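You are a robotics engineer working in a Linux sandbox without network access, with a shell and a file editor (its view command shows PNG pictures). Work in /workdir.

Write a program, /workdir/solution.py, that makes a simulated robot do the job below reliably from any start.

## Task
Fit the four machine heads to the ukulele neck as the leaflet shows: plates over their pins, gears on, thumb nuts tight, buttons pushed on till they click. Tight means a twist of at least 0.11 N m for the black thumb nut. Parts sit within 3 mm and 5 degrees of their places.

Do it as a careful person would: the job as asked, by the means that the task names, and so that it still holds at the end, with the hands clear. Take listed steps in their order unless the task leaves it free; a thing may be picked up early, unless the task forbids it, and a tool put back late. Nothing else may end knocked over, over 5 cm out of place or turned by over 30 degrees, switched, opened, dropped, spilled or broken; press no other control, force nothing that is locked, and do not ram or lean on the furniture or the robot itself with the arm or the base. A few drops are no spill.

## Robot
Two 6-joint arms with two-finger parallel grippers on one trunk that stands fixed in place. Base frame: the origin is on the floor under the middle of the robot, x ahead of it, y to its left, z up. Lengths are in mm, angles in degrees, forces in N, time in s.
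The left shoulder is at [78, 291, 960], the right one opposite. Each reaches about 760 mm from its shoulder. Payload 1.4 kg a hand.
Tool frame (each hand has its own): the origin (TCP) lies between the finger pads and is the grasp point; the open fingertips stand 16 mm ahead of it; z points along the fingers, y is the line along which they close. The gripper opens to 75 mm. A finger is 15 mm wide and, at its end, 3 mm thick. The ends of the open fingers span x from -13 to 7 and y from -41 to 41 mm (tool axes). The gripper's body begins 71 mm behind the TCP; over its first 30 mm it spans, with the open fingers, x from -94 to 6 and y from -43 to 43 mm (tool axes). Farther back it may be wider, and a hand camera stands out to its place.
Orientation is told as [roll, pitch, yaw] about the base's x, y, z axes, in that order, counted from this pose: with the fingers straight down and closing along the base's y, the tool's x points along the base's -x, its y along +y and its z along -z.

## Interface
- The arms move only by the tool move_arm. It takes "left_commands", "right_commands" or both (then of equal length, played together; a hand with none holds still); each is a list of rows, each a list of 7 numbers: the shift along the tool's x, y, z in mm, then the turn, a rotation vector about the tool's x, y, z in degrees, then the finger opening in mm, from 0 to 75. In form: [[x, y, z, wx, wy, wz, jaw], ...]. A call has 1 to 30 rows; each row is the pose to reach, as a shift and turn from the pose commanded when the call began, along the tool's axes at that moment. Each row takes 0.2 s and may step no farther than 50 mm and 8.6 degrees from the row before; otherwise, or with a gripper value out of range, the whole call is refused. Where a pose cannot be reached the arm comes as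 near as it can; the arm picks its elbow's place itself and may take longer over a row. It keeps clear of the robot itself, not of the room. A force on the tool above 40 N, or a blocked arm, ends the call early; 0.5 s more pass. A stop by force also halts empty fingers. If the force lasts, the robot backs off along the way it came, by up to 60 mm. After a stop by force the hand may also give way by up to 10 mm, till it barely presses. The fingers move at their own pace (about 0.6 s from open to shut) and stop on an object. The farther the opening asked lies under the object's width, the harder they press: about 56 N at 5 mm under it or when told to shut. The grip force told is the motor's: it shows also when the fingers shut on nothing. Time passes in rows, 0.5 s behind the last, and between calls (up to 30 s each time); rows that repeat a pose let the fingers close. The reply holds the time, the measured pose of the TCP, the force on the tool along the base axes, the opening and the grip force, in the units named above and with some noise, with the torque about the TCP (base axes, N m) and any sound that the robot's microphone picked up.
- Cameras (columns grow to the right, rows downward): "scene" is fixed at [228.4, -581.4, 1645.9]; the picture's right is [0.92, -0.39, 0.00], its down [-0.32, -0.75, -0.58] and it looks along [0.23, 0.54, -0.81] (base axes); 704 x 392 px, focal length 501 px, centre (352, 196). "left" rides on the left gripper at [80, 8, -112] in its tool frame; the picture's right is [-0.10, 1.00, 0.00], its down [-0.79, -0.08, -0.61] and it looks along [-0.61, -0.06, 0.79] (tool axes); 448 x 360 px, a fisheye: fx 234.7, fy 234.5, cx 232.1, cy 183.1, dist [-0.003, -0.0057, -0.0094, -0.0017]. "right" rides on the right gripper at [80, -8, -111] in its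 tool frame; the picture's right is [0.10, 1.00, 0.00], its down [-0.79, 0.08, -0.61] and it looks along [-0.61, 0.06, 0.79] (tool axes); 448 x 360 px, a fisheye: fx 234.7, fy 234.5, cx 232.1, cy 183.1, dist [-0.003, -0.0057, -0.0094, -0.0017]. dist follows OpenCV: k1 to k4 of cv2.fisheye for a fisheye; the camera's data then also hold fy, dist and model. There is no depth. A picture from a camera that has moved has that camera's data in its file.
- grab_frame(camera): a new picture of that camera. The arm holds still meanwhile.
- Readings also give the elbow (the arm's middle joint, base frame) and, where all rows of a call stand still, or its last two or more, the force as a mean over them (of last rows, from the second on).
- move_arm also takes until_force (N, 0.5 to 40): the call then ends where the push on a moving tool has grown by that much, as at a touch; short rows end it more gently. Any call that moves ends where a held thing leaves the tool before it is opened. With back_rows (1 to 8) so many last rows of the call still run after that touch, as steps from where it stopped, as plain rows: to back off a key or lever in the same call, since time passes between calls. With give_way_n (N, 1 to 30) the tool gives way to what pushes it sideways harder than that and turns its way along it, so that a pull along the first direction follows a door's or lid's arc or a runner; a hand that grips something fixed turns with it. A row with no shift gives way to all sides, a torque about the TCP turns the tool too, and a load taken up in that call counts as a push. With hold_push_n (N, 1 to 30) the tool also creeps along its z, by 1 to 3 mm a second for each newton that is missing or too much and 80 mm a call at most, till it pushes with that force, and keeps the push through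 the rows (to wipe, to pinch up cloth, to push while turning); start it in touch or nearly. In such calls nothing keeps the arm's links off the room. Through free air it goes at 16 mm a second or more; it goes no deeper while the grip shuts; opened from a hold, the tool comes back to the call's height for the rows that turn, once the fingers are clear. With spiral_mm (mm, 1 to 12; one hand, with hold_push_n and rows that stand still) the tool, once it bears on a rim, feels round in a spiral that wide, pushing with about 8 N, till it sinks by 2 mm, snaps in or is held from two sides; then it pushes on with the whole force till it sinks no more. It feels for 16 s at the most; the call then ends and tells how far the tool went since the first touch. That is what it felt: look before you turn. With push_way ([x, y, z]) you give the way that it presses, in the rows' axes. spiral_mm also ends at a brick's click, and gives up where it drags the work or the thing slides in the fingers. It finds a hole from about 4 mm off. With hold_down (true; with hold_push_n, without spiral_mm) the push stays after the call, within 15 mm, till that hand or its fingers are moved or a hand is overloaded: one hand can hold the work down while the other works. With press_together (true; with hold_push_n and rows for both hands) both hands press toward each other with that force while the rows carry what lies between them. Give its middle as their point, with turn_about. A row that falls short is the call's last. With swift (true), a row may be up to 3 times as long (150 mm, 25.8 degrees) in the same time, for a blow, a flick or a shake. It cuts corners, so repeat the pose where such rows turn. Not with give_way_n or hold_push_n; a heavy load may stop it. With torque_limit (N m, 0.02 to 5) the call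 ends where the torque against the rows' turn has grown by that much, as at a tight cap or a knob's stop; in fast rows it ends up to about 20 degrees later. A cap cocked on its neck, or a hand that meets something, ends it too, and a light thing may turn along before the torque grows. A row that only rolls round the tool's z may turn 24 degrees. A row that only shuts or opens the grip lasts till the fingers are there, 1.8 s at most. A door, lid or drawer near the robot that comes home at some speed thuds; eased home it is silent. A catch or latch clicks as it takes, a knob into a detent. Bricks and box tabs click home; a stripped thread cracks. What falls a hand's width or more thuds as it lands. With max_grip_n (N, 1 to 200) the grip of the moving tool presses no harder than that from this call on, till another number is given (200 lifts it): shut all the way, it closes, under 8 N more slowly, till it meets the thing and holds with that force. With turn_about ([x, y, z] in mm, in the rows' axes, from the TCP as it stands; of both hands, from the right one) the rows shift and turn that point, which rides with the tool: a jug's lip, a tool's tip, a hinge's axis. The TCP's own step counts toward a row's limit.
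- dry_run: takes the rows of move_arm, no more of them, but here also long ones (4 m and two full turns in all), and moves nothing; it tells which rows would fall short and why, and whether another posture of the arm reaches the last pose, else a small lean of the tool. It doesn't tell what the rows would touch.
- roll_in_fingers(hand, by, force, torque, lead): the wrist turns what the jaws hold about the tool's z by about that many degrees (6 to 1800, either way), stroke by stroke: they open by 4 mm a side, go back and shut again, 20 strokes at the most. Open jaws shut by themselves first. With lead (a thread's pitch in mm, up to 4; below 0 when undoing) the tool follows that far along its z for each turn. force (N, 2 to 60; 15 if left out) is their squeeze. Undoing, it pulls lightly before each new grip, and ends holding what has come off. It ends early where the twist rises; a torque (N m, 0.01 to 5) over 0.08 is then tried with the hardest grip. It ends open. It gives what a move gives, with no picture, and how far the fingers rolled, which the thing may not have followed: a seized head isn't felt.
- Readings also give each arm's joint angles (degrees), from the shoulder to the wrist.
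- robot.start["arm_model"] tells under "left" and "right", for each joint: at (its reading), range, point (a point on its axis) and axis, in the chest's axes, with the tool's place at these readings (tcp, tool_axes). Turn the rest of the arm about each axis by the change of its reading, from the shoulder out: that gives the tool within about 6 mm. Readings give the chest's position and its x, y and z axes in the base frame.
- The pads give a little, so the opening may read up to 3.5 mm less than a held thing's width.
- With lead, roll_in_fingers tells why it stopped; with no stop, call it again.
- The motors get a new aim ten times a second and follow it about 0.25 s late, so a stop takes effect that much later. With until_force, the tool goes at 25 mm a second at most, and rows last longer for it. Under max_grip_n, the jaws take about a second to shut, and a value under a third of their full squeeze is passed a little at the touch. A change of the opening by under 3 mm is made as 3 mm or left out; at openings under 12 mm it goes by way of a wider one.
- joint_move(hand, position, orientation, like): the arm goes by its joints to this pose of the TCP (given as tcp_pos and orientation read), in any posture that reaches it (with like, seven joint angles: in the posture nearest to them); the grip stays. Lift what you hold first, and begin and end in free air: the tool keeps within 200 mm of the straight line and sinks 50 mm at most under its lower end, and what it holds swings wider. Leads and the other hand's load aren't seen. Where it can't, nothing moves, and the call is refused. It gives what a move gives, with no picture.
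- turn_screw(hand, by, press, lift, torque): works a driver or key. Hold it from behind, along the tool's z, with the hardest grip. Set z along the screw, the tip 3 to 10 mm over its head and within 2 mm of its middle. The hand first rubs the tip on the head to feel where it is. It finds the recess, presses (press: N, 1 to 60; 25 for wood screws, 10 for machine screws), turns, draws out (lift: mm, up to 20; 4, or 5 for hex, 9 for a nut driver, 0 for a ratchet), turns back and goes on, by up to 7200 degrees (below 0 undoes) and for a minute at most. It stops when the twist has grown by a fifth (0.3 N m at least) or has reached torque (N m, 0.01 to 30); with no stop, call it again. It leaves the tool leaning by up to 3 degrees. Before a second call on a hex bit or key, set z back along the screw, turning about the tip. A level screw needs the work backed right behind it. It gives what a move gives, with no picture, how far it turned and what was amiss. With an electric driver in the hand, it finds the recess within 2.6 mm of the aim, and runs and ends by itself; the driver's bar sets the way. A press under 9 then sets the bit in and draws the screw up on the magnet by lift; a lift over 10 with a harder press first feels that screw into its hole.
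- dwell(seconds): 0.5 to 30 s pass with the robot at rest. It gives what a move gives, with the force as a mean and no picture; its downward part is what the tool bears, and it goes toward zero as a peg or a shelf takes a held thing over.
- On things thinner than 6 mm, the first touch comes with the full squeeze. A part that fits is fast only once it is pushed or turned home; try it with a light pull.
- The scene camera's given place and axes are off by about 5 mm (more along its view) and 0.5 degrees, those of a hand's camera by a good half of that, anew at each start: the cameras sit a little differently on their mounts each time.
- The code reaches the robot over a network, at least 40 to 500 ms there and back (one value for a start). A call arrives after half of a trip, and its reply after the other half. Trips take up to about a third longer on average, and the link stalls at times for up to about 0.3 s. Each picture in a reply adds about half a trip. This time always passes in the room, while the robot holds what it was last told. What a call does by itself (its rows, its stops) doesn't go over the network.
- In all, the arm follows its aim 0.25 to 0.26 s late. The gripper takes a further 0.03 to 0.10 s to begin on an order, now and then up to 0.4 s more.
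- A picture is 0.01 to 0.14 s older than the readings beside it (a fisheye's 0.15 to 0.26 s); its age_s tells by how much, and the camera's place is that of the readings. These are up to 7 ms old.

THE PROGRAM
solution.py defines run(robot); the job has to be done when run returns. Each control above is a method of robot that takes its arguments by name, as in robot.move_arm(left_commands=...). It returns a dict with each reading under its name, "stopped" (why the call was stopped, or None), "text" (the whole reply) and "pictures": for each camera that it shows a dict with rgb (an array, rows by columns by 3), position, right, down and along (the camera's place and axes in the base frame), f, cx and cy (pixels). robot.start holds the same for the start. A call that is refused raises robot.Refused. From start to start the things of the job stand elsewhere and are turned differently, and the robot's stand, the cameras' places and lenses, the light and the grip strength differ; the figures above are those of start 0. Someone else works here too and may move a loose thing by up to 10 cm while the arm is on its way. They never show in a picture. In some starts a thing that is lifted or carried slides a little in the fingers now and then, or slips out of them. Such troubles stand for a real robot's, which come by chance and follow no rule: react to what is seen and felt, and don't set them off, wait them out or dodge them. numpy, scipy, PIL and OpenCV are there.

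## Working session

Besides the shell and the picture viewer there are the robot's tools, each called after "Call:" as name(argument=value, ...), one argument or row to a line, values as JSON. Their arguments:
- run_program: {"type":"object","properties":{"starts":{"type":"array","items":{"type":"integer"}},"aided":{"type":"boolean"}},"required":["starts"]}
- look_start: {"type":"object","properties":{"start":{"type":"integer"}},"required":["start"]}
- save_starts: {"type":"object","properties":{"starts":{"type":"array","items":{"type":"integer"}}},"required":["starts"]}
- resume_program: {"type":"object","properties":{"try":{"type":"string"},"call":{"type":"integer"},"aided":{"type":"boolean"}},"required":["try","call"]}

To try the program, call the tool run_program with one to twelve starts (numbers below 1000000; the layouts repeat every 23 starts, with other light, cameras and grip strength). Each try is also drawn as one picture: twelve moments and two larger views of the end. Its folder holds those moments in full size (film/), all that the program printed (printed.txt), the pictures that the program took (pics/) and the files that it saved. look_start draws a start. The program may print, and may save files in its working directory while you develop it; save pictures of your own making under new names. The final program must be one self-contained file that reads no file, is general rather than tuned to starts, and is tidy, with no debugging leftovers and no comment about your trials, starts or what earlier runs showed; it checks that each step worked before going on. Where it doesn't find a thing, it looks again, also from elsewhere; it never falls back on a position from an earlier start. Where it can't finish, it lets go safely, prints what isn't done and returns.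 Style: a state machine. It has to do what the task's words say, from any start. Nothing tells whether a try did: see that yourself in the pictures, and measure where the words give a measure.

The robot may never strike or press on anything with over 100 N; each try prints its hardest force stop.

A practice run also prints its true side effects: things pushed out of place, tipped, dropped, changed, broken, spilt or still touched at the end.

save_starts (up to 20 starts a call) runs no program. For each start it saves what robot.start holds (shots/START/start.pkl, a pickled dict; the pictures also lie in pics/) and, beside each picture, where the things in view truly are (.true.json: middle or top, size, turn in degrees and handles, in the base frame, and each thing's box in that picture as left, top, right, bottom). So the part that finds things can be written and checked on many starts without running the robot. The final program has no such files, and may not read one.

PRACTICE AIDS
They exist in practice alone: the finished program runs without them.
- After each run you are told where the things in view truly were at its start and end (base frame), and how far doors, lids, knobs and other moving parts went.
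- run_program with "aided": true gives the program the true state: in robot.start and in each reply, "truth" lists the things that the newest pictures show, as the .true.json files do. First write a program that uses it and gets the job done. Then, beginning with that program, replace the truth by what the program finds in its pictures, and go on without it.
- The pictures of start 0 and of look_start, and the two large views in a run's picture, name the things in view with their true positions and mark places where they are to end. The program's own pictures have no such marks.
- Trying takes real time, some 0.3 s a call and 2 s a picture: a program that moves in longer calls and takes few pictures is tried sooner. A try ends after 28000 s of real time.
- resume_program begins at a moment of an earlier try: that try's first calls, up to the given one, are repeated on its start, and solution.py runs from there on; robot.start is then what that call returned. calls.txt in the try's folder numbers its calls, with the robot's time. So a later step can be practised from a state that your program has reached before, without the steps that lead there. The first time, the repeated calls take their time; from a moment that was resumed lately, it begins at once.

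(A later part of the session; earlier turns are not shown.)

```bash
cd /workdir && cat dev/src/50_vision.py dev/src/60_arm.py
```

```text
# -------------------------------------------------------------------------------------- vision

def colour_features(rgb):
    """Redness, yellowness and brightness, as logarithms."""
    logs = np.log(rgb + 4)
    return np.stack([logs[..., 0] - logs[..., 1], logs[..., 1] - logs[..., 2], logs[..., 1]], -1)


def likeness(material, colour):
    """How much a colour, told relative to the bench's, looks like a material: 0 to 1."""
    red, yellow, bright = colour[..., 0], colour[..., 1], colour[..., 2]
    if material == "bench":
        return (ramp(red, -0.1, -0.05) * ramp(red, 0.15, 0.08) * ramp(yellow, -0.15, -0.07)
                * ramp(yellow, 0.28, 0.16) * ramp(bright, -1.35, -0.95))
    if material == "wood":
        return ramp(red, 0.1, 0.26) * ramp(yellow, 0.45, 0.3) * ramp(bright, -2.1, -1.6)
    if material == "brass":
        return ramp(yellow, 0.15, 0.38) * ramp(bright, -1.7, -1.2) * ramp(red, 0.36, 0.26)
    if material == "black":
        return ramp(bright, -0.75, -1.25) * ramp(red, 0.3, 0.2)
    pale = ramp(yellow, -0.05, -0.15) * ramp(red, 0.1, 0.0)
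    return pale * ramp(bright, -0.8, -0.4) if material == "ivory" else pale


def boundary(material, inner, outer):
    """How much a pair of colours looks like the edge of a material: 0 to 1."""
    def gained(name):
        return likeness(name, inner) - likeness(name, outer)

    darker = outer[..., 2] - inner[..., 2]
    if material == "post":
        return ramp(outer[..., 0] - inner[..., 0], 0.05, 0.2) * likeness("wood", outer)
    if material == "wood":
        return likeness("wood", inner) * np.maximum(1 - likeness("wood", outer), ramp(inner[..., 0] - outer[..., 0], 0.07, 0.17))
    if material == "finger":
        return ramp(inner[..., 2], -0.3, -0.6) * np.maximum(ramp(darker, 0.15, 0.5), -gained("wood"))
    if material == "paper":
        brighter = 0.7 * ramp(-darker, 0.05, 0.25) * likeness("ivory", inner)
        return np.maximum(brighter, likeness("bench", outer) * likeness("steel", inner))
    if material == "steel":
        on_grey = 0.6 * likeness("steel", outer) * ramp(np.abs(darker), 0.08, 0.3)
        return np.maximum.reduce([gained("steel"), -gained("bench"), -gained("wood"), on_grey])
    if material == "black":
        return np.maximum(gained("black"), likeness("black", inner) * ramp(darker, 0.15, 0.5))
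    if material in ("gloss", "face"):
        change = ramp(np.linalg.norm((inner - outer) * (2, 2, 1), axis=-1), 0.05, 0.25)
        glare = ramp(inner[..., 2], 0.4, 0.6) * ramp(darker, -0.1, -0.3)
        return change * (ramp(inner[..., 0], 0.16, 0.08) if material == "gloss" else np.maximum(likeness("brass", inner), glare))
    if material == "ivory":
        return np.maximum(gained("ivory"), 0.7 * likeness("ivory", inner) * ramp(np.abs(darker), 0.05, 0.2))
    return np.maximum(gained(material), 0)


def sample(image, pixels):
    shape = pixels.shape[:-1]
    pixels = pixels.reshape(-1, 2).astype(np.float32)
    rows = np.pad(pixels, ((0, 256 - len(pixels) % 256), (0, 0))).reshape(-1, 256, 2)
    values = cv2.remap(image, rows, None, cv2.INTER_LINEAR, borderMode=cv2.BORDER_REPLICATE)
    return values.reshape(-1, *image.shape[2:])[:len(pixels)].reshape(shape + image.shape[2:])


class Picture:
    """One picture of a hand's fisheye camera."""

    def __init__(self, data, bench_colour, leeway=np.inf):
        self.focus = np.array([data["f"], data["fy"]])
        self.centre = np.array([data["cx"], data["cy"]])
        self.bend = np.array([*data["dist"][::-1], 1])
        rgb = np.asarray(data["rgb"], np.float32)
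        self.size = np.array(rgb.shape[1::-1])
        self.light = 255 * (rgb / 255) ** 2.2
        colour = colour_features(cv2.GaussianBlur(rgb, (0, 0), 0.7))
        found = self.commonest(colour[:240:2, ::2].reshape(-1, 3), bench_colour)
        self.bench_colour = np.clip(found, bench_colour - leeway, bench_colour + leeway)
        self.colour = (colour - self.bench_colour).astype(np.float32)

    @staticmethod
    def commonest(colours, guess):
        for width in (0.1, 0.07, 0.05, 0.04):
            near = (np.abs(colours - guess) < (width, 1.4 * width, 0.8)).all(1)
            if near.sum() < 1200:
                break
            guess = np.median(colours[near], axis=0)
        return guess

    def project(self, points):
        radius = np.hypot(points[..., 0], points[..., 1]) + 1e-9
        angle = np.minimum(np.arctan2(radius, points[..., 2]), 1.35)
        return self.centre + self.focus * points[..., :2] * (angle * np.polyval(self.bend, angle ** 2) / radius)[..., None]

    def rays(self, pixels):
        offsets = (pixels - self.centre) / self.focus
        radius = angle = np.linalg.norm(offsets, axis=-1, keepdims=True) + 1e-9
        for _ in range(6):
            angle = radius / np.polyval(self.bend, angle ** 2)
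        return np.concatenate([offsets * np.sin(angle) / radius, np.cos(angle)], -1)

    def shows(self, pixels):
        """Inside the lens's circle and above the gripper's body."""
        return ((pixels > 4).all(-1) & (pixels[..., 0] < self.size[0] - 5) & (pixels[..., 1] < self.centre[1] + 55)
                & (np.linalg.norm(pixels - self.centre, axis=-1) < 0.94 * self.focus[0]))

    def edges(self, pixels, normals, materials, reach):
        """Along each normal, the distance to the best edge of that material, and its weight."""
        steps = span(reach + 3, 0.5)
        lines = pixels[:, None] + normals[:, None] * steps[:, None]
        across = (normals[:, ::-1] * (1, -1))[:, None]
        light = sum(sample(self.light, lines + k * across) for k in (-1, 0, 1)) / 3
        slope = np.linalg.norm(light[:, 7:-3] - light[:, 3:-7], axis=2)
        rgb = 255 * (light / 255) ** (1 / 2.2)
        contrast = np.linalg.norm(rgb[:, 7:-3] - rgb[:, 3:-7], axis=2)
        colour = colour_features(rgb) - self.bench_colour
        fits = np.zeros_like(slope)
        for material in set(materials):
            rows = materials == material
            fits[rows] = boundary(material, colour[rows, :-10], colour[rows, 10:])
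        steps = steps[5:-5]
        peaks = (slope[:, 1:-1] >= slope[:, :-2]) & (slope[:, 1:-1] > slope[:, 2:])
        merit = peaks * (np.sqrt(contrast) * fits * np.exp(-0.5 * (steps / reach) ** 2))[:, 1:-1]
        rows, best = np.arange(len(pixels)), merit.argmax(1) + 1
        before, top, after = (slope[rows, best + k] for k in (-1, 0, 1))
        distances = steps[best] + np.clip(0.25 * (before - after) / np.minimum(before - 2 * top + after, -1e-6), -0.5, 0.5)
        return distances, (merit.max(1) > 0) * fits[rows, best] * ramp(contrast[rows, best], 0, 20)


@dataclass
class Sighting:
    """A shape's pose in the camera's frame, what the edges say about it and how many of them agree."""
    pose: np.ndarray
    information: np.ndarray
    pull: np.ndarray
    support: float
    count: int
    snugness: float = 0.0


class Tracker:
    """Fits a shape's outline to a picture. Screens are the (shape, pose) pairs that may hide it."""

    FLOOR = np.diag(np.square([0.12, 0.12, 0.12, 0.12, 0.12, 0.12]))
    BLOOM = 0.25  # how much too wide or narrow an outline may seem, in pixels
    SIZE_DOUBT = 0.25

    def __init__(self, picture, shape, screens):
        self.picture, self.shape = picture, shape
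        self.screens = [(screen, inverse(pose)) for screen, pose in screens]

    def outline(self, pose):
        """The visible outline: points, normals and materials."""
        eye = inverse(pose)[:3, 3]
        step = max(np.linalg.norm(eye) / self.picture.focus[0] * 2.5, self.shape.radius / 90)
        points, normals, materials = self.shape.outline(eye, step)
        beside = carry(pose, points + normals * step / 2)
        shown = self.picture.shows(self.picture.project(beside))
        for screen, into in self.screens:
            shown &= ~screen.hides(into[:3, 3], carry(into, beside - 3.5 * unit(beside)), 1.0)
        return points[shown], normals[shown], materials[shown]

    def pixels(self, pose, points, normals):
        pixels = self.picture.project(carry(pose, points))
        return pixels, unit(self.picture.project(carry(pose, points + 0.1 * normals)) - pixels)

    def scores(self, pose, twists, width=2.5):
        """How well the outline at a pose, moved by each twist, lies between the right colours."""
        points, normals, materials = self.outline(pose)
        if len(points) < 8:
            return np.zeros(len(twists))
        pixels, outward = self.pixels(pose @ twisted(twists), points, normals)
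        inner, outer = (sample(self.picture.colour, pixels + way * width * outward) for way in (-1, 1))
        total = sum(boundary(material, inner[:, materials == material], outer[:, materials == material]).sum(1)
                    for material in set(materials))
        return total / len(points)

    def sparse_scores(self, pose, twists):
        """Like scores, for far-flung twists of a big flat shape: sums up what shows of its outline."""
        points, normals, materials = self.shape.outline(inverse(pose)[:3, 3], 25)
        pixels, outward = self.pixels(pose @ twisted(twists), points, normals)
        inner, outer = (sample(self.picture.colour, pixels + way * 4 * outward) for way in (-1, 1))
        return (boundary(materials[0], inner, outer) * self.picture.shows(pixels)).sum(1)

    def find(self, expected, cov):
        """Fit near the expected pose; where that is in doubt, search by trial poses first."""
        random = np.random.default_rng(0)
        points = self.outline(expected)[0][::4]
        if len(points) < 2:
            return self.fit(expected, expected, cov)
        pose, spread, size = expected, cov, self.picture.focus[0] * self.shape.radius / np.linalg.norm(expected[:3, 3])
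        for _ in range(4):
            twists = random.multivariate_normal(np.zeros(6), 1.5 * spread, 500, check_valid="ignore")
            moves = self.picture.project(carry(pose @ twisted(twists[:40]), points)) - self.picture.project(carry(pose, points))
            blur = np.sqrt(np.mean(moves ** 2))
            if blur < 1.8:
                break
            best = twists[np.argsort(-self.scores(pose, twists, np.clip(blur / 2, 2, max(2, min(size / 5, 9)))))[:20]]
            pose, spread = pose @ twisted((best[0] + np.median(best, axis=0)) / 2), np.cov(best.T) * 0.7 + 0.02 * spread
        return self.fit(pose, expected, cov, (5, 3, 2, 1.5) if blur > 1 or pose is not expected else (3, 2, 1.5))

    def fit(self, pose, expected, cov, reaches=(5, 3, 2, 1.5)):
        """Starting from a pose, balance the edges against the expected pose and its covariance."""
        sighting = Sighting(pose, np.zeros((6, 6)), np.zeros(6), 0.0, 0)
        nudges = twisted(0.01 * np.eye(6))
        for reach in reaches:
            points, normals, materials = self.outline(pose)
            if len(points) < 8:
                return Sighting(pose, np.zeros((6, 6)), np.zeros(6), 0.0, len(points))
            pixels, outward = self.pixels(pose, points, normals)
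            distances, weights = self.picture.edges(pixels, outward, materials, reach)
            slopes = ((self.picture.project(carry(pose @ nudges, points)) - pixels) * outward).sum(-1).T / 0.01
            slopes = np.c_[slopes, np.ones(len(points))]
            off, step = twist_of(inverse(expected) @ pose), np.zeros(7)
            for _ in range(4):
                misses = slopes @ step - distances
                trust = weights / (1 + (misses / (0.35 * reach)) ** 2) / 0.6 ** 2
                normal = slopes.T @ (slopes * trust[:, None])
                normal[6, 6] += 1 / self.BLOOM ** 2
                pull = -slopes.T @ (trust * distances)
                share = normal[:6, 6] / normal[6, 6]
                information = normal[:6, :6] - np.outer(share, normal[6, :6])
                reduced = pull[:6] - share * pull[6]
                step[:6] = np.linalg.solve(np.eye(6) + cov @ information, -off - cov @ reduced)
                step[6] = -(pull[6] + normal[6, :6] @ step[:6]) / normal[6, 6]
            pose = pose @ twisted(step[:6])
            ray = np.r_[inverse(pose)[:3, 3], 0, 0, 0] * self.SIZE_DOUBT / self.shape.radius
            soften = inverse(np.eye(6) + information @ (self.FLOOR + np.outer(ray, ray)))
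            misses = np.where(weights > 0.3, np.abs(slopes @ step - distances), 9)
            support = (misses < 1.2).sum() / max(((misses < 1.2) | (materials != "post")).sum(), 1)
            sighting = Sighting(pose, soften @ information, soften @ (reduced + information @ step[:6]),
                                support, len(points), np.exp(-(misses / 0.6) ** 2).mean())
        return sighting


# -------------------------------------------------------------------------------------- motion

class Trouble(Exception):
    """A step did not go as meant."""


class Arm:
    """Sends one arm along joint postures and keeps track of the pose it was last told."""

    STEP_MM, STEP_DEGREES = 36, 6
    STIFFNESS = np.array([80, 80, 80, 10, 10, 10])  # N m per radian

    def __init__(self, robot, belief, side):
        self.robot, self.side = robot, side
        self.model = ArmModel(belief, robot.start, side)
        self.linkage = self.model.linkage
        self.reply = robot.start
        self.aim, self.settled = self.model.read, 0
        self.jaw = min(self.gap, 75)
        self.held = self.hold = None

    @property
    def gap(self):
        return self.reply[self.side + "_finger_gap"]

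    @property
    def force(self):
        return np.array(self.reply.get(self.side + "_mean force", self.reply[self.side + "_force"]))

    @property
    def torque(self):
        return np.array(self.reply[self.side + "_wrist_torque"])

    @property
    def pose(self):
        return self.model.pose

    @property
    def aimed_joints(self):
        return self.linkage.joints(self.aim)

    def send(self, postures, jaws=None, **options):
        """Play one row per posture. Returns why the robot ended early, if it did."""
        poses = self.linkage.pose(np.clip(postures, self.linkage.limits[:, 0] + 1, self.linkage.limits[:, 1] - 1))
        jaws = np.broadcast_to(self.jaw if jaws is None else jaws, len(poses))
        while len(poses):
            twists = twist_of(inverse(self.aim) @ poses[:30])
            steps = np.linalg.norm(np.diff(twists, axis=0, prepend=0).reshape(-1, 2, 3), axis=2)
            allowed = (steps < np.array([49, 8.5]) * (1 + 2 * options.get("swift", 0))).all(1)
            count = int(np.cumprod(allowed & (np.linalg.norm(twists[:, 3:], axis=1) < 175)).sum())
            if count == 0:
                poses, jaws = np.r_[[self.aim @ twisted(twists[0] / 2)], poses], np.r_[jaws[0], jaws]
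                continue
            rows = np.c_[twists[:count], np.clip(jaws[:count], 0, 75)].tolist()
            try:
                self.reply = self.robot.move_arm(**{self.side + "_commands": rows}, **options)
            except self.robot.Refused as refusal:
                return str(refusal)
            ended = self.reply["stopped"] or next((key for key in self.reply if "out of reach" in key), None)
            self.aim, self.jaw = read_pose(self.reply, self.side) if ended else poses[count - 1], jaws[count - 1]
            self.model.note(self.reply, self.aim)
            if ended:
                self.settled = 0
                return ended
            poses, jaws = poses[count:], jaws[count:]
        return None

    def between(self, postures, step=STEP_MM):
        """Rows from the present aim through these postures."""
        rows = [self.aimed_joints]
        for goal in postures:
            if self.linkage.spare(goal) < -1:
                raise Trouble(f"the {self.side} arm does not reach there")
            poses = self.linkage.pose(np.linspace(rows[-1], goal, 13))
            twists = twist_of(inverse(poses[:-1]) @ poses[1:]) * 12
            need = max(np.linalg.norm(twists[:, :3], axis=1).max() / step,
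                       np.linalg.norm(twists[:, 3:], axis=1).max() / self.STEP_DEGREES)
            rows += list(np.linspace(rows[-1], goal, int(need) + 2)[1:])
        return rows[1:]

    def strain(self, q, point, force, torque=(0, 0, 0)):
        """How far beyond a posture to aim for a point of the tool to exert a force and a torque (N m)."""
        load = np.r_[np.degrees(force) / 1000, torque] @ self.linkage.jacobian(q, point)
        return np.degrees(load / self.STIFFNESS) * (1 + self.model.BENDING)

    def rocked(self, rows, point=TIP, count=9):
        """The rows with a rocking about a point of the tool that dies away at the last of them.

        It moves every joint beyond its friction, which so leaves the joints where they are aimed."""
        slope = self.linkage.jacobian(rows[0], point)
        turn = np.r_[0, 0, 0, carry(spin(2, rows[-1][0]), (0.95, 0.85, 0.5))]
        swing = np.linalg.solve(slope.T @ slope + 0.01 * np.eye(6), slope.T @ turn)
        rows = list(rows) + [rows[-1]] * count
        return [row + swing * min(left / count, 1) * (-1) ** left for left, row in zip(range(len(rows))[::-1], rows)]

    def play(self, rows, jaws=None, **options):
        ended = self.send(rows, jaws, **options)
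        if ended:
            raise Trouble(f"the {self.side} arm ended early: {ended}")

    def move(self, postures, jaw=None, settle=False, step=STEP_MM):
        """Go through free air."""
        rows = self.between(postures, step)
        self.play(rows + (self.rocked(rows[-1:]) if settle else []), jaw)
        if settle:
            self.settled += 1
            self.aim = self.aim @ twisted(twist_of(inverse(self.aim) @ self.model.read) / min(self.settled, 10))

    def glide(self, goal, point=TIP, force=(0, 0, 0), torque=(0, 0, 0), step=3):
        """Go a short way to a true pose and press there with a point of the tool."""
        q = self.model.joints_for(goal)
        rows = self.between([q], step)
        if np.any(force) or np.any(torque):
            rows += list(q + np.outer((0, 0, 0.3, 0.6, 1), self.strain(q, point, force, torque)))
        self.play(self.rocked(rows, point))

    def within_reach(self, pose):
        """The pose, leaned toward or away from the shoulder as little as the joints need."""
        tip, leans = carry(pose, TIP), span(24, 2)
        pivot = flat(*tip, bearing(tip - self.linkage.foot))
        poses = pivot @ spin(1, leans) @ inverse(pivot) @ pose
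        return poses[np.argmax(np.minimum(self.linkage.spare(self.model.joints_for(poses)), 2) - np.abs(leans) / 100)]

    def lift(self, height, step=6):
        self.glide(self.within_reach(raised(self.pose, height)), step=step)

    def coax(self, goal, point, press, drag, lean, captive):
        """Work a hole over the peg on whose end its rim has caught.

        One side of the rim leans ahead, dips past the end and is drawn against the peg's flank. That
        centres the hole, which is then righted. A captive hole is first pushed to the other side."""
        marks = [(0, 0, 0, 0.5), (4, 1, -0.8, 1)] if captive else [(0, 1, 0, 0), (3, 1, 0, 1)]
        marks = np.array(marks + [(10, 1, 1, 1), (12, 1, 1, 1), (17, 0, 0.5, 1), (19, 0, 0, 1)])
        leans, drags, presses = (np.interp(np.arange(20), marks[:, 0], column) for column in marks.T[1:])
        q = self.model.joints_for(leaned(goal, point, press, drag, lean * leans))
        q += [self.strain(row, point, a * drag + b * press) for row, a, b in zip(q, drags, presses)]
        self.play(self.rocked(self.between(q[:1], 6) + list(q[1:]), point))

    def set_jaw(self, *openings):
        self.play([self.aimed_joints] * len(openings), openings)
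```

```bash
cd /workdir && cat dev/src/65_room.py dev/src/70_shop.py
```

```text
# ----------------------------------------------------------------------------------- the room

def box_distance(points, low, high):
    over = np.maximum(np.subtract(low, points), points - high)
    return np.linalg.norm(np.maximum(over, 0), axis=-1) + np.minimum(over.max(-1), 0)


def hand_balls(gap):
    """Balls (x, y, z, radius) that cover the hand; the first eight are the fingers' ends."""
    ends = [(5.5, 1.5, 15, 1.5), (-3, 1.5, 15, 1.5), (4, 3, 0, 3), (-16, 2.5, 0, 3)]
    roots = [(1, 6, -20, 6), (-35, 5, -20, 6), (-3, 10, -42, 10), (-32, 9, -42, 10), (-62, 8, -42, 10),
             (-5, 12, -62, 12), (-45, 12, -62, 12), (-83, 12, -62, 12)]
    fingers = [(x, way * (gap / 2 + y), z, r) for x, y, z, r in ends + roots for way in (-1, 1)]
    body = [(x, y, -86, 17) for x in (-10, -44, -78) for y in (-30, 30)]
    return np.array(fingers + body + [(-44, 0, -125, 34), (-44, 0, -170, 40), (30, 0, -140, 12), (86, 0, -119, 24)], float)


class Heights:
    """How high things stand on the bench, carved out of the views that show it bare.

    Shiny things mirror the bench in their flanks, so up to some height a top alone counts too."""

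    CELL, CORNER, CELLS = 3.0, np.array([0.0, -750.0]), (310, 500)
    LEVELS = np.array([4, 12, 22, 33, 44, 54, 64, 74, 95, 130, 180, 240.0])
    SHINY = 75

    def __init__(self, shop):
        self.floor = shop.bench.pose[2, 3]
        self.cells = self.CORNER + self.CELL * grid(*map(np.arange, self.CELLS))
        standing = np.ones(len(self.cells), bool)
        beyond_platform = box_distance(self.cells, PLATFORM.corners.min(0)[:2], PLATFORM.corners.max(0)[:2]) > 45
        self.layers, self.known = [], self.under(shop.loose(KINDS, 0.6))
        for level in self.LEVELS:
            points = np.c_[self.cells, np.full(len(self.cells), self.floor + level)]
            seen, clear, bare = sum(self.votes(view, points[standing], shop) for view in shop.survey)
            if not self.layers:
                self.bare = ((bare >= 1) & (bare >= 0.7 * seen)).reshape(self.CELLS)
                self.top = cv2.morphologyEx(self.bare.astype(np.uint8), cv2.MORPH_CLOSE, np.ones((15, 15), np.uint8)) > 0
            standing[standing] = (seen > 0) & (clear < 0.25 * seen)
            layer = standing & beyond_platform
            if 20 < level < self.SHINY:
                over = self.top.ravel() & beyond_platform
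                layer[over] |= self.floating(shop, points[over])
            self.layers.append(cv2.morphologyEx(layer.reshape(self.CELLS).astype(np.uint8), cv2.MORPH_OPEN, np.ones((3, 3), np.uint8)))
        self.leave_out([])

    def under(self, parts):
        near = [np.linalg.norm(self.cells - part.middle[:2], axis=1) < part.shape.radius + 7 for part in parts]
        return np.any(near + [np.zeros(len(self.cells), bool)], axis=0).reshape(self.CELLS)

    def behind(self, view, points):
        """Where the rays through the points meet the bench."""
        eye = view.camera[:3, 3]
        return eye + (points - eye) * (eye[2] - self.floor) / np.maximum(eye[2] - points[:, 2:], 1)

    def votes(self, view, points, shop):
        """A view's votes, with the known parts counted as bare bench."""
        votes = view.votes(points, shop)
        return np.maximum(votes, votes[0] * self.at(self.known, self.behind(view, points)))

    def floating(self, shop, points):
        """Which points hide the bench from several views and lie in front of it in hardly any."""
        seen = clear = hiding = 0
        for view in shop.survey:
            votes = self.votes(view, points, shop)
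            seen, clear = seen + votes[0], clear + votes[1]
            hiding = hiding + (votes[0] > votes[1]) * self.at(self.top, self.behind(view, points))
        return (hiding >= 2) & (seen >= 3) & (clear < 0.2 * seen)

    def leave_out(self, parts):
        """Parts are kept track of one by one, so their places count as bare here."""
        near = self.under(parts)
        self.bare |= near
        for layer in self.layers[:4]:
            layer[near] = 0
        self.distances = np.dstack([self.spread(1 - layer) for layer in self.layers])

    def spread(self, free):
        return np.minimum(cv2.distanceTransform(free.astype(np.uint8), cv2.DIST_L2, 5) * self.CELL, 300)

    def at(self, table, points):
        index = np.clip(np.round((points[..., :2] - self.CORNER) / self.CELL), 0, np.subtract(self.CELLS, 1)).astype(int)
        return table[index[..., 0], index[..., 1]]

    def distance(self, points):
        tops = self.floor + np.append(self.LEVELS[1:], 300)
        return np.hypot(self.at(self.distances, points), np.maximum(points[..., 2:] - tops, 0)).min(-1)


def unscreened(shop, eye, points, beyond=1.0, margin=2):
    """Which rays from the eye to the points, drawn out that many times, miss the platform, the neck and the leaflet."""
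    free = np.ones(len(points), bool)
    for shape, pose, doubt in ((PLATFORM, np.eye(4), 12), (NECK, shop.neck.pose, 0), (LEAFLET, shop.leaflet.pose, 4)):
        into = inverse(pose)
        for solid in shape.body[:2]:
            free[free] = solid.entry(carry(into, eye), carry(into, points[free]), margin + doubt) > beyond
    return free


class View:
    """A picture with the readings that belong to it."""

    def __init__(self, picture, arm):
        self.picture, self.model, self.q = picture, arm.model, arm.model.q
        self.fingers = finger_shape(round(arm.gap, 1))

    def cameras(self, x):
        return self.model.camera_poses(x, self.q)

    @property
    def camera(self):
        return self.cameras(self.model.belief.mean)

    def open_pixels(self):
        """Where the picture shows the room and not the hand."""
        pixels = grid(*map(np.arange, self.picture.size // 4)) * 4 + 1.5
        into = inverse(self.model.pose_at(self.q)) @ self.camera
        hidden = self.fingers.hides(into[:3, 3], carry(into, 400 * self.picture.rays(pixels)), 2.5)
        mask = (self.picture.shows(pixels) & ~hidden).reshape(self.picture.size // 4).T
        return cv2.resize(mask.astype(np.float32), self.picture.size.tolist(), interpolation=cv2.INTER_NEAREST)

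    def colours(self, points):
        """The colours that the picture has at points of the room, and which of them it shows."""
        pixels = self.picture.project(carry(inverse(self.camera), points))
        return sample(self.picture.colour, pixels), sample(self.open_pixels, pixels) > 0.5

    def detail(self):
        """The picture's small dark and light marks."""
        bright = self.picture.colour[..., 2]
        marks = np.clip(cv2.GaussianBlur(bright, (0, 0), 1.2) - cv2.GaussianBlur(bright, (0, 0), 6), -0.2, 0.2)
        return marks * cv2.erode(self.open_pixels, np.ones((13, 13), np.uint8))

    def votes(self, points, shop):
        """For each point: seen; seen in front of the bench or the floor; seen in front of the bench."""
        colour, shown = self.colours(points)
        shown &= np.linalg.norm(points - self.camera[:3, 3], axis=1) < 650
        shown[shown] = unscreened(shop, self.camera[:3, 3], points[shown], 3)
        bare = likeness("bench", colour) > 0.5
        floor = (colour[:, 0] > 0.1) & (colour[:, 1] > 0.15)
        return np.array([shown, shown & (bare | floor), shown & bare], int)


class Shop:
    """What is known about the bench and both arms, with the means to look and to move safely."""

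    def __init__(self, robot):
        self.robot, self.belief = robot, Filter()
        self.arms = [Arm(robot, self.belief, side) for side in SIDES]
        self.bench_colours = {side: [np.array([0.2, 0.44, 4.8])] for side in SIDES}
        self.bench = self.neck = self.leaflet = self.heights = None
        self.parts, self.survey, self.fitted = [], [], set()
        self.random = np.random.default_rng(0)

    def other(self, arm):
        return self.arms[1 - self.arms.index(arm)]

    def nearest_first(self, place):
        return sorted(self.arms, key=lambda arm: np.linalg.norm(arm.linkage.foot - place))

    def loose(self, kinds, trust=0.4):
        return [part for part in self.parts if part.kind in kinds and part.parent is self.bench and part.trust > trust]

    def part_at(self, place, kind):
        near = [part for part in self.parts if np.linalg.norm(part.middle - place) < 20]
        return next((part for part in near if part.parent is self.bench or part.kind == kind), None)

    def on_headstock(self, points):
        local = carry(inverse(self.neck.pose), points)
        return (self.beside_neck(points) < 0) & (local[..., 1] > -100) & (local[..., 2] > -15)

    def on_bench(self, part):
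        return part.parent is self.bench and not self.on_headstock(part.middle)

    # ---- looking

    def look(self, arm):
        """Take a picture and set the hand's pose right by the neck, if it shows."""
        data = self.robot.grab_frame(camera=arm.side)["pictures"][arm.side]
        colours = self.bench_colours[arm.side]
        leeway = np.array([0.025, 0.045, 0.35]) if len(colours) > 6 else np.inf
        picture = Picture(data, np.median(colours[-1:] if len(colours) < 3 else colours[1:16], axis=0), leeway)
        colours.append(picture.bench_colour)
        view = View(picture, arm)
        view.anchored = self.neck is not None and self.measure(view, self.neck, 0.45, 40)
        return view

    def tracker(self, view, shape, thing=None):
        into = inverse(view.camera)
        screens = [(view.fingers, into @ view.model.pose_at(view.q)), (PLATFORM, into)]
        screens += [(other.shape, into @ other.pose) for other in [self.neck, self.leaflet] + self.parts
                    if other is not None and other is not thing]
        return Tracker(view.picture, shape, screens)

    def measure(self, view, thing, support=0.5, count=12, slack=None):
        """Correct the estimates by a thing's outline. False if the picture doesn't bear it out.

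        The slack tells how far the thing may have shifted since it was last seen."""
        shapes = {self.bench: LYING_SHAPES, self.neck: SEATED_SHAPES}.get(thing.parent, LIFTED_SHAPES)
        shape = thing.shape if thing.is_tipped else shapes.get(thing.kind, thing.shape)
        return self.take_in(self.tracker(view, shape, thing), thing, support, count, slack,
                            lambda x: inverse(view.cameras(x)) @ thing.poses(x))

    def shows(self, view, thing):
        """Whether enough of a thing's outline should be in a view."""
        return len(self.tracker(view, thing.shape, thing).outline(inverse(view.camera) @ thing.pose)[0]) >= 25

    def measure_fingers(self, view):
        return self.take_in(Tracker(view.picture, view.fingers, []), None, 0.6, 40, None,
                            lambda x: inverse(view.cameras(x)) @ view.model.true_poses(x, view.q))

    def take_in(self, tracker, thing, support, count, slack, function):
        expected, slope = self.belief.linearise(function)
        cov = slope @ self.belief.cov @ slope.T
        sighting, shifted = tracker.find(expected, cov), False
        if slack is not None:
            wide = cov + np.diag(np.square(slack))
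            other = tracker.find(expected, wide)
            shifted = (other.support > sighting.support + np.interp(other.support, (0.5, 0.7), (0.4, 0.15))
                       or other.support > 0.8 and other.snugness > sighting.snugness + 0.12)
            if shifted:
                sighting, cov = other, wide
        off = twist_of(inverse(expected) @ sighting.pose)
        surprise = np.sqrt(off @ np.linalg.solve(cov + 1e-3 * np.eye(6), off))
        good = sighting.support >= support and sighting.count >= count and surprise < 7
        trace("sight", (thing.kind if thing else "fingers") + "*" * bool(shifted), tracker, sighting, off, cov, surprise, good)  # dev
        if good:
            if shifted:
                self.belief.loosen(thing, slack)
            self.belief.update(function, sighting.pose, sighting.information, sighting.pull)
        return good

    def note_touch(self, thing, point, base, level):
        """A point of a hand or of what it holds rests at a level of the bench's or the neck's frame."""
        def place(x):
            return frame(carry(inverse(base.poses(x)) @ thing.poses(x), point))

        seen = place(self.belief.mean)
        trace("touch", seen[2, 3] - level)  # dev
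        seen[2, 3] = level
        self.belief.update(place, seen, np.diag([0, 0, 1 / 0.4 ** 2, 0, 0, 0]), np.zeros(6))

    # ---- keeping clear

    def distances(self, points):
        """From points to the nearest obstacle but the arms, the bench's top, the neck and the loose parts."""
        found = [box_distance(points, PLATFORM.corners.min(0), PLATFORM.corners.max(0)) - 8]
        if self.leaflet is not None:
            local = carry(inverse(self.leaflet.pose @ spin(1, 30)), points)
            found.append(box_distance(local, (0, -210, -100), (150, 210, 297)))
        if self.heights is not None:
            found.append(self.heights.distance(points))
        return np.min(found, axis=0)

    def beside_neck(self, points):
        """How far points lie beside the neck and its cradle, seen from above."""
        local = carry(inverse(self.neck.pose), points)[..., :2]
        head = (local @ HEADSTOCK_SIDES[:, :2].T + HEADSTOCK_SIDES[:, 2]).max(-1)
        return np.minimum(head, box_distance(local, (-30, -400), (30, 90)))

    def from_neck(self, points, finished=False):
        """From points to the bench, the neck and its posts, and to the shafts and buttons that it has or will have."""
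        local, beside = carry(inverse(self.neck.pose), points), self.beside_neck(points)
        over = local[..., 2] - 4 * (local[..., 1] < -100)
        found = [np.hypot(np.maximum(beside, 0), np.maximum(over, 0)) + np.minimum(np.maximum(beside, over), 0),
                 box_distance(local, (-36, -45, 0), (36, 45, 21)), local[..., 2] + NECK_HEIGHT]
        for seat in range(len(SEATS)):
            on_shaft = carry(inverse(SEATS[seat]), local) - (0, SHAFT_Y, SHAFT_Z)
            for kind, corners in (("plate", [(SHAFT_END, -6, -6), (0, 6, 6)]), ("button", [(-57, -14, -5), (-30, 14, 5)])):
                if finished or (kind, seat) in self.fitted:
                    found.append(box_distance(on_shaft, *corners))
        return np.min(found, axis=0)

    def crowding(self, hands, gap, skip):
        """For each pose of a hand, whether the ends of its fingers meet something that stands on the headstock."""
        ends, met = carry(hands, grid((6.7, 1, -4), (-gap / 2 - 2, gap / 2 + 2), [15])), False
        for thing in [self.neck] + [part for part in self.parts if part.parent is self.neck and part is not skip]:
            local = carry(inverse(thing.pose), ends)
            for solid in thing.shape.solids:
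                if solid.corners[:, 2].max() > 5:
                    met = met | ((local @ solid.planes[:, :3].T + solid.planes[:, 3]).max(-1) < 0.5).any(-1)
        return met

    def clearance(self, arm, q, gap, skip=None, working=False, finished=False):
        """The least room round the hand in each posture. At work, the fingers' ends may touch down."""
        balls = hand_balls(gap)
        if arm.held is not None and not working:
            load = carry(arm.held.seen_from(arm.model), box(*zip(arm.held.shape.corners.min(0), arm.held.shape.corners.max(0))))
            balls = np.vstack([balls, np.c_[load, np.zeros(8)]])
        points = carry(arm.model.pose_at(q), balls[:, :3])
        room = self.distances(points)
        if not working:
            other = self.other(arm)
            elbow, wrist, tool = other.linkage.links(other.model.q)
            for ball in (*np.linspace(elbow[:3, 3], wrist[:3, 3], 4), *carry(tool, [(-44, 0, -150), (-44, 0, -50), (60, 0, -115)])):
                room = np.minimum(room, np.linalg.norm(points - ball, axis=-1) - 85)
        shoulder = carry(frame(arm.linkage.foot) @ spin(2, q[..., 0]), (arm.linkage.offset, 0, 0))
        elbow, wrist = (link[..., :3, 3] for link in arm.linkage.links(q)[:2])
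        for share, radius in ((-0.1, 75), (0.25, 55), (0.5, 50)):
            room = np.minimum(room, np.linalg.norm(points - (shoulder + share * (elbow - shoulder))[..., None, :], axis=-1) - radius)
        if self.neck is not None:
            below = self.from_neck(points, finished)
            if working:
                ends = points[..., :8, :]
                below[..., :8] = np.where(ends[..., 2] > self.neck.pose[2, 3] - 5, 99, self.beside_neck(ends))
            room = np.minimum(room, below)
        for part in self.parts:
            if part is not skip and part is not arm.held and part.parent is self.bench:
                local = carry(inverse(part.pose), points)
                room = np.minimum(room, box_distance(local, part.shape.corners.min(0), part.shape.corners.max(0)))
        forearm = self.distances(np.stack([wrist, (3 * wrist + elbow) / 4], -2)) - 42
        return np.minimum((room - balls[:, 3]).min(-1), forearm.min(-1))

    def travel(self, arm, goal, jaw=None, settle=True):
        """Go to a true pose of the hand, rising and drawing in as far as the way needs."""
        if self.clearance(arm, arm.model.q, arm.gap) < 2:
            arm.lift(25)
        start, end = arm.aimed_joints, arm.model.joints_for(arm.within_reach(goal))
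        gap = max(arm.gap, jaw or 0)
        need = min(22.0, self.clearance(arm, np.array([start, end]), gap).min() - 1.5)
        routes = []
        for rise, draw in itertools.product((0, 30, 60, 100, 150, 220), (0, 40, 100)):
            top = min(arm.pose[2, 3], goal[2, 3]) + rise
            vias = [self.drawn_in(arm, q, top, draw) for q in (start, end)]
            stops = [start, *vias, end]
            route = np.concatenate([np.linspace(a, b, count) for a, b, count in zip(stops, stops[1:], (5, 24, 5))])
            if arm.linkage.spare(route).min() > min(3, arm.linkage.spare(np.array([start, end])).min() - 0.1):
                room = self.clearance(arm, route, gap)
                short = max(need - room.min(), 0) + max(22 - room[9:-9].min(), 0) * ramp(np.abs(end - start).max(), 5, 12)
                routes.append((30 * short + rise + draw, stops[1:]))
                if short == 0 and draw == 0:
                    break
        if not routes:
            raise Trouble("no way leads there")
        arm.move(min(routes, key=lambda route: route[0])[1], jaw, settle)

    @staticmethod
    def drawn_in(arm, q, top, draw):
        pose = arm.linkage.pose(q)
        pose[:2, 3] -= draw * unit(pose[:2, 3] - arm.linkage.foot[:2])
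        pose[2, 3] += max(top - arm.model.pose_at(q)[2, 3], 0)
        return arm.linkage.joints(pose)

    def park(self, arm):
        swing = 12 * np.sign(arm.linkage.foot[1])
        goal = lookout(arm, swing, 240, 50, 0)
        if np.linalg.norm(arm.pose[:3, 3] - goal[:3, 3]) > 30:
            self.travel(arm, goal, settle=False)


def hand_pose(place, heading, tilt, point=TIP):
    """The hand with a point of it at a place, the fingers leaning toward a heading and closing level."""
    return frame(place) @ spin(2, heading) @ spin(1, 180 - np.asarray(tilt, float)) @ frame(-np.asarray(point))


def lookout(arm, swing, out, up, tilt, turn=0):
    """A pose told from the arm's own shoulder."""
    place = carry(frame(arm.linkage.foot) @ spin(2, swing) @ frame(np.stack(np.broadcast_arrays(out, 0, up), -1)), (0, 0, 0))
    return hand_pose(place, np.add(swing, turn), tilt, (0, 0, 0))
```

```bash
cd /workdir && cat dev/src/73_parts.py dev/src/75_survey.py
```

```text
# ------------------------------------------------------------------------------- finding parts

@dataclass
class Find:
    """A loose part that the pictures show."""
    kind: str
    shape: Shape
    pose: np.ndarray
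    support: float = 0.0
    snugness: float = 0.0

    @property
    def middle(self):
        return carry(self.pose, self.shape.middle)


# For each kind: the radius that it fills on the bench and the ring round it that it leaves free.
BLOBS = {"plate": (14, 30, 36), "gear": (9, 16, 21), "nut": (7, 14, 19), "button": (10, 18, 23)}


def blobs(shop, views, kind, centre, reach, level):
    """Places at a level where the views have a patch of this kind's colour and size, best first."""
    steps = span(reach + 40, 2.0)
    cells = grid(centre[0] + steps, centre[1] + steps, [level + (2 if kind == "plate" else 5)])
    total, count = np.zeros((2, len(cells)), np.float32)
    for view in views:
        near = np.flatnonzero(np.linalg.norm(cells - view.camera[:3, 3], axis=1) < 600)
        colour, shown = view.colours(cells[near])
        weight = shown * unscreened(shop, view.camera[:3, 3], cells[near]) * (300 / np.linalg.norm(cells[near] - view.camera[:3, 3], axis=1)) ** 4
        if kind == "plate":
            total[near] += weight * (1 - likeness("bench", colour)) * (1 - likeness("wood", colour)) * ramp(colour[:, 1], 0.08, -0.02)
        else:
            total[near] += weight * likeness(SHAPES[kind].solids[0].material, colour)
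        count[near] += weight
    share = (total / (count + 0.01)).reshape(len(steps), -1)
    inner, low, high = BLOBS[kind]
    radii = np.linalg.norm(grid(span(high, 2.0), span(high, 2.0)), axis=1).reshape(len(span(high, 2.0)), -1)
    disc, ring = radii <= inner, (radii >= low) & (radii <= high)
    merit = cv2.filter2D(share, -1, (disc / disc.sum() - ring / ring.sum()).astype(np.float32))
    peaks = np.flatnonzero((merit > 0.3) & (merit == cv2.dilate(merit, np.ones((inner + 1, inner + 1), np.uint8))))
    peaks = peaks[np.abs(cells[peaks, :2] - centre[:2]).max(1) <= reach]
    return cells[peaks[np.argsort(-merit.ravel()[peaks])]]


def likely_places(shop, views, kind, centre, reach):
    """Where a part of a kind may lie: on the bench round a place, or fallen on the headstock."""
    low = blobs(shop, views, kind, centre, reach, shop.bench.pose[2, 3])
    behind_leaflet = box_distance(carry(inverse(shop.leaflet.pose), low)[:, :2], (0, -210), (999, 210)) < 0
    over_top = shop.heights.at(shop.heights.spread(~shop.heights.top), low) < 25
    high = blobs(shop, views, kind, shop.neck.pose[:3, 3], 100, shop.neck.pose[2, 3] + 1)
    return [*low[(shop.beside_neck(low) > -4) & over_top & ~behind_leaflet][:14], *high[shop.on_headstock(high)][:6]]


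def identify(shop, views, kind, place, shape):
    """Fit a shape with its origin near a place, in the nearest views that show it. On the headstock it may lean."""
    known, leans = shop.part_at(place, kind), shop.on_headstock(place)
    views = sorted((view for view in views if view.colours(place[None])[1][0]), key=lambda view: (
        not unscreened(shop, view.camera[:3, 3], place[None] + (0, 0, 2))[0], np.linalg.norm(view.camera[:3, 3] - place)))
    trackers = [(shop.tracker(view, shape, known), inverse(view.camera)) for view in views[:4]]
    yaws = range(0, 180, 15) if shape is TIPPED_SHAPES.get(kind) else [0] if KINDS[kind].is_round else range(0, 360, 10)
    reach = 9 if leans else 5
    shifts = np.pad(grid(span(reach, 1.7), span(reach, 1.7), (0, 3, 7) if leans else [0]), ((0, 0), (0, 3)))
    trials = []
    for yaw in yaws:
        pose = flat(*place[:2], (shop.neck if leans else shop.bench).pose[2, 3], yaw)
        merit = sum((tracker.scores(into @ pose, shifts, 2.0) for tracker, into in trackers[:2]), np.zeros(len(shifts)))
        trials.append((merit.max(), pose @ twisted(shifts[merit.argmax()])))
    finds = [Find(kind, shape, flat(*place))]
    cov = np.diag(np.square([2.5, 2.5, *((2.5, 9, 9) if leans else (0.5, 0.1, 0.1)), 8 * (len(yaws) > 1)]))
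    for _, pose in sorted(trials, key=lambda trial: -trial[0])[:5]:
        sightings = [(tracker.find(into @ pose, cov) if leans else tracker.fit(into @ pose, into @ pose, cov, (3, 2, 1.5)), into)
                     for tracker, into in trackers]
        sightings = [(sighting, inverse(into) @ sighting.pose) for sighting, into in sightings if sighting.count >= 12]
        if sightings:
            weights = np.array([sighting.count for sighting, _ in sightings]) ** 2
            twist = np.average([twist_of(inverse(pose) @ seen) for _, seen in sightings], axis=0, weights=weights)
            marks = np.average([(sighting.support, sighting.snugness) for sighting, _ in sightings], axis=0, weights=weights)
            finds.append(Find(kind, shape, pose @ twisted(twist * (1, 1, leans, leans, leans, 1)), *marks))
    return max(finds, key=lambda find: find.snugness)


def appraise(shop, views, kind, place):
    """Like identify. What has newly come to a place may lie on its side; what a taller cap fits better is no nut."""
    find = identify(shop, views, kind, place, SHAPES[kind])
    if kind in TIPPED_SHAPES and find.support < 0.9 and (shop.on_headstock(place) or shop.heights.at(shop.heights.bare, place)):
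        tipped = identify(shop, views, kind, place, TIPPED_SHAPES[kind])
        if tipped.snugness > find.snugness + 0.08 and tipped.support > 0.6:
            find = tipped
    if kind == "nut" and identify(shop, views, kind, place, TALL_CAP).snugness > find.snugness:
        find.support *= 0.33
    return find


def detect(shop, views, kinds, centre, reach):
    """The parts that the views show round a place, the surest first, no two in one spot."""
    finds = [appraise(shop, views, kind, place) for kind in kinds for place in likely_places(shop, views, kind, centre, reach)]
    kept = []
    for find in sorted(finds, key=lambda find: -find.support):
        if find.support > 0.3 and all(np.linalg.norm(find.middle - other.middle) > 22 for other in kept):
            kept.append(find)
    return kept


# -------------------------------------------------------------------------------------- survey

def find_neck(shop):
    """Look about from high up and match the neck's shape to the mahogany that shows."""
    views = []
    for inward, turn in ((-5, 0), (30, 10), (10, -35), (25, 45)):
        for arm in shop.arms:
            way = -np.sign(arm.linkage.foot[1])
            shop.travel(arm, lookout(arm, way * inward, 250, 50, 18, way * turn), 75)
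            views.append(shop.look(arm))
            shop.measure_fingers(views[-1])
        if len(views) >= 4:
            merit, x, y, z, yaw = max(match_neck(views, z) for z in arm.linkage.foot[2] - np.arange(120, 241, 30))
            trace("neck", merit, x, y, z, yaw)  # dev
            if merit > 0.4:
                shop.bench = Thing(shop.belief, "bench", None, None, flat(0, 0, z - NECK_HEIGHT), [0, 0, 25, 0, 0, 0])
                shop.neck = Thing(shop.belief, "neck", NECK, shop.bench, flat(x, y, NECK_HEIGHT, yaw), [25, 25, 0.2, 0.05, 0.05, 5])
                return views
    raise Trouble("the neck is not to be seen")


def match_neck(views, z):
    cells = grid(np.arange(100, 900, 6), np.arange(-700, 700, 6), [z])
    total, count = np.zeros((2, len(cells)), np.float32)
    for view in views:
        colour, shown = view.colours(cells)
        weight = shown / np.linalg.norm(cells - view.camera[:3, 3], axis=1) ** 4 * 400 ** 4
        total += weight * likeness("wood", colour) * ramp(colour[:, 1], 0.25, 0.15)
        count += weight
    wood = (total / (count + 0.05)).reshape(134, 234)
    best = []
    for yaw in range(-90, 91, 5):
        stencil = np.zeros((121, 121), np.uint8)
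        for outline in (HEADSTOCK, grid((-22, 22), (-330, -100))[[0, 1, 3, 2]]):
            corners = carry(spin(2, yaw), np.c_[outline, 0 * outline[:, 0]])[:, 1::-1] / 6 + 60
            cv2.fillConvexPoly(stencil, cv2.convexHull(np.round(corners).astype(np.int32)), 1)
        rim = cv2.dilate(stencil, np.ones((11, 11), np.uint8)) - stencil
        merit = cv2.filter2D(wood, -1, (stencil / stencil.sum() - rim / rim.sum()).astype(np.float32), borderType=cv2.BORDER_CONSTANT)
        best.append((merit.max(), *cells[merit.argmax()], yaw))
    return max(best)


def find_leaflet(shop):
    """Find the plane behind the neck in which all views agree on the leaflet's print, then its edges."""
    def poses(options):
        return shop.neck.pose @ frame(np.c_[options[:, :2], np.full(len(options), -NECK_HEIGHT)]) @ spin(2, options[:, 2])

    def best(options, count):
        marks = (np.array([sample(view.detail, view.picture.project(carry(into @ pose, sheet))) for view, into in views])
                 for pose in poses(options))
        return options[np.argsort([(mark ** 2).sum() - (mark.sum(0) ** 2).sum() for mark in marks])[:count]]

    views = [(view, inverse(view.camera)) for view in shop.survey]
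    sheet = carry(spin(1, 30), grid([0], span(220, 6), np.arange(70, 290, 6)))
    coarse = best(grid(np.arange(25, 200, 6), [-110], span(22, 2)), 5)
    middle = poses(best(np.vstack([option + grid(span(4, 1.4), [0], span(1.2, 0.6)) for option in coarse]), 1))[0]
    twists = np.outer(span(180, 3), np.eye(6)[1])
    merit = sum(shop.tracker(view, LEAFLET, shop.leaflet).sparse_scores(into @ middle, twists) for view, into in views)
    local = inverse(shop.bench.pose) @ middle @ twisted(twists[np.argmax(merit)])
    shop.leaflet = Thing(shop.belief, "leaflet", LEAFLET, shop.bench, local, [2, 3, 0, 0, 0, 0.5])
    trace("leaflet", twist_of(shop.leaflet.seen_from(shop.neck)), merit.max())  # dev


def viewpoints(shop, arm, target, distances, lowest):
    """Postures, clear of everything, from which the camera has the target well in view."""
    options = grid(distances, span(105, 15), np.arange(-20, 41, 10))
    gaze = unit(np.array([0, -0.28, 1.0]))
    points = carry(arm.model.mount, options[:, :1] * gaze)
    poses = hand_pose(target, bearing(target - arm.linkage.foot) + options[:, 1], options[:, 2], points)
    q = arm.model.joints_for(poses)
    tips = carry(poses, TIP)
    fit = (arm.linkage.spare(q) > 6) & (tips[:, 2] > shop.bench.pose[2, 3] + lowest)
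    fit[fit] = shop.clearance(arm, q[fit], 75) > 25
    return poses[fit], options[fit]


def calibrate(shop, arm, distances, lowest, count):
    """See the headstock from postures that differ as much as they can."""
    taken, seen = [], 0
    for _ in range(count + 2):
        poses, options = viewpoints(shop, arm, shop.neck.pose[:3, 3], distances, lowest)
        if seen == count or not len(poses):
            break
        marks = options / (60, 60, 18)
        if taken:
            merit = np.linalg.norm(marks[:, None] - taken, axis=2).min(1) - 0.5 * marks[:, 0] - 0.3 * np.abs(marks[:, 1])
        else:
            merit = -np.abs(marks[:, 1]) - 0.5 * marks[:, 0]
        taken.append(marks[merit.argmax()])
        shop.travel(arm, poses[merit.argmax()], 75)
        view = shop.look(arm)
        shop.survey.append(view)
        seen += view.anchored
    return seen


def cover(shop, arm, cells, wanted, count, height=190):
    """Take the views that show most of the cells; wanted tells how many more views each needs."""
    options = grid(span(75, 15), np.arange(200, 481, 40), (-15, 0, 15), span(80, 40))
    poses = lookout(arm, options[:, 0], options[:, 1], shop.bench.pose[2, 3] + height - arm.linkage.foot[2], options[:, 2], options[:, 3])
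    q = arm.model.joints_for(poses)
    local = carry(inverse(shop.neck.pose) @ poses, (0, 0, 0))
    fit = (arm.linkage.spare(q) > 6) & (np.abs(local[:, 1]) < 330) & (local[:, 0] < 40)
    fit[fit] = shop.clearance(arm, q[fit], 75) > 30
    poses, sample_view = poses[fit], next(view for view in shop.survey if view.model is arm.model)
    worth = []
    for camera in poses @ arm.model.mount:
        shown = sample(sample_view.open_pixels, sample_view.picture.project(carry(inverse(camera), cells))) > 0.5
        shown[shown] = unscreened(shop, camera[:3, 3], cells[shown], margin=10)
        worth.append(shown * ramp(np.linalg.norm(cells - camera[:3, 3], axis=1), 560, 380))
    worth, views = np.array(worth), []
    for _ in range(count * (len(poses) > 0)):
        gains = worth @ np.maximum(wanted, 0) ** 2
        best = gains.argmax()
        if gains[best] < 0.02 * len(cells):
            break
        wanted -= worth[best]
        shop.travel(arm, poses[best], 75)
        views.append(shop.look(arm))
        worth[np.linalg.norm((poses @ arm.model.mount - poses[best] @ arm.model.mount)[:, :3, 3], axis=1) < 60] = 0
    return views


def bench_cells(shop):
    """Points all over the part of the bench that the arms can get at."""
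    cells = carry(shop.neck.pose, grid(span(320, 22), span(440, 30), [4 - NECK_HEIGHT]))
    reach = np.min([np.linalg.norm(cells[:, :2] - arm.linkage.foot[:2], axis=1) for arm in shop.arms], axis=0)
    return cells[(reach < 760) & (shop.distances(cells) > 0) & (shop.beside_neck(cells) > 10)]


def survey(shop):
    shop.neck = shop.leaflet = None
    for arm in shop.arms:
        arm.model.forget()
    lookouts = find_neck(shop)
    shop.survey = []
    arms = shop.nearest_first(shop.neck.pose[:3, 3])
    for arm in arms:
        shop.park(shop.other(arm))
        if not calibrate(shop, arm, (260, 320, 400, 500), 190, 3):
            raise Trouble(f"the {arm.side} camera does not make out the headstock")
    shop.survey += lookouts
    find_leaflet(shop)
    cells = bench_cells(shop)
    wanted = np.full(len(cells), 3.0)
    for arm in arms[::-1]:
        shop.park(shop.other(arm))
        calibrate(shop, arm, (180, 220), 95, 2)
        shop.survey += cover(shop, arm, cells, wanted, 5)
    find_leaflet(shop)
    shop.heights = Heights(shop)
```

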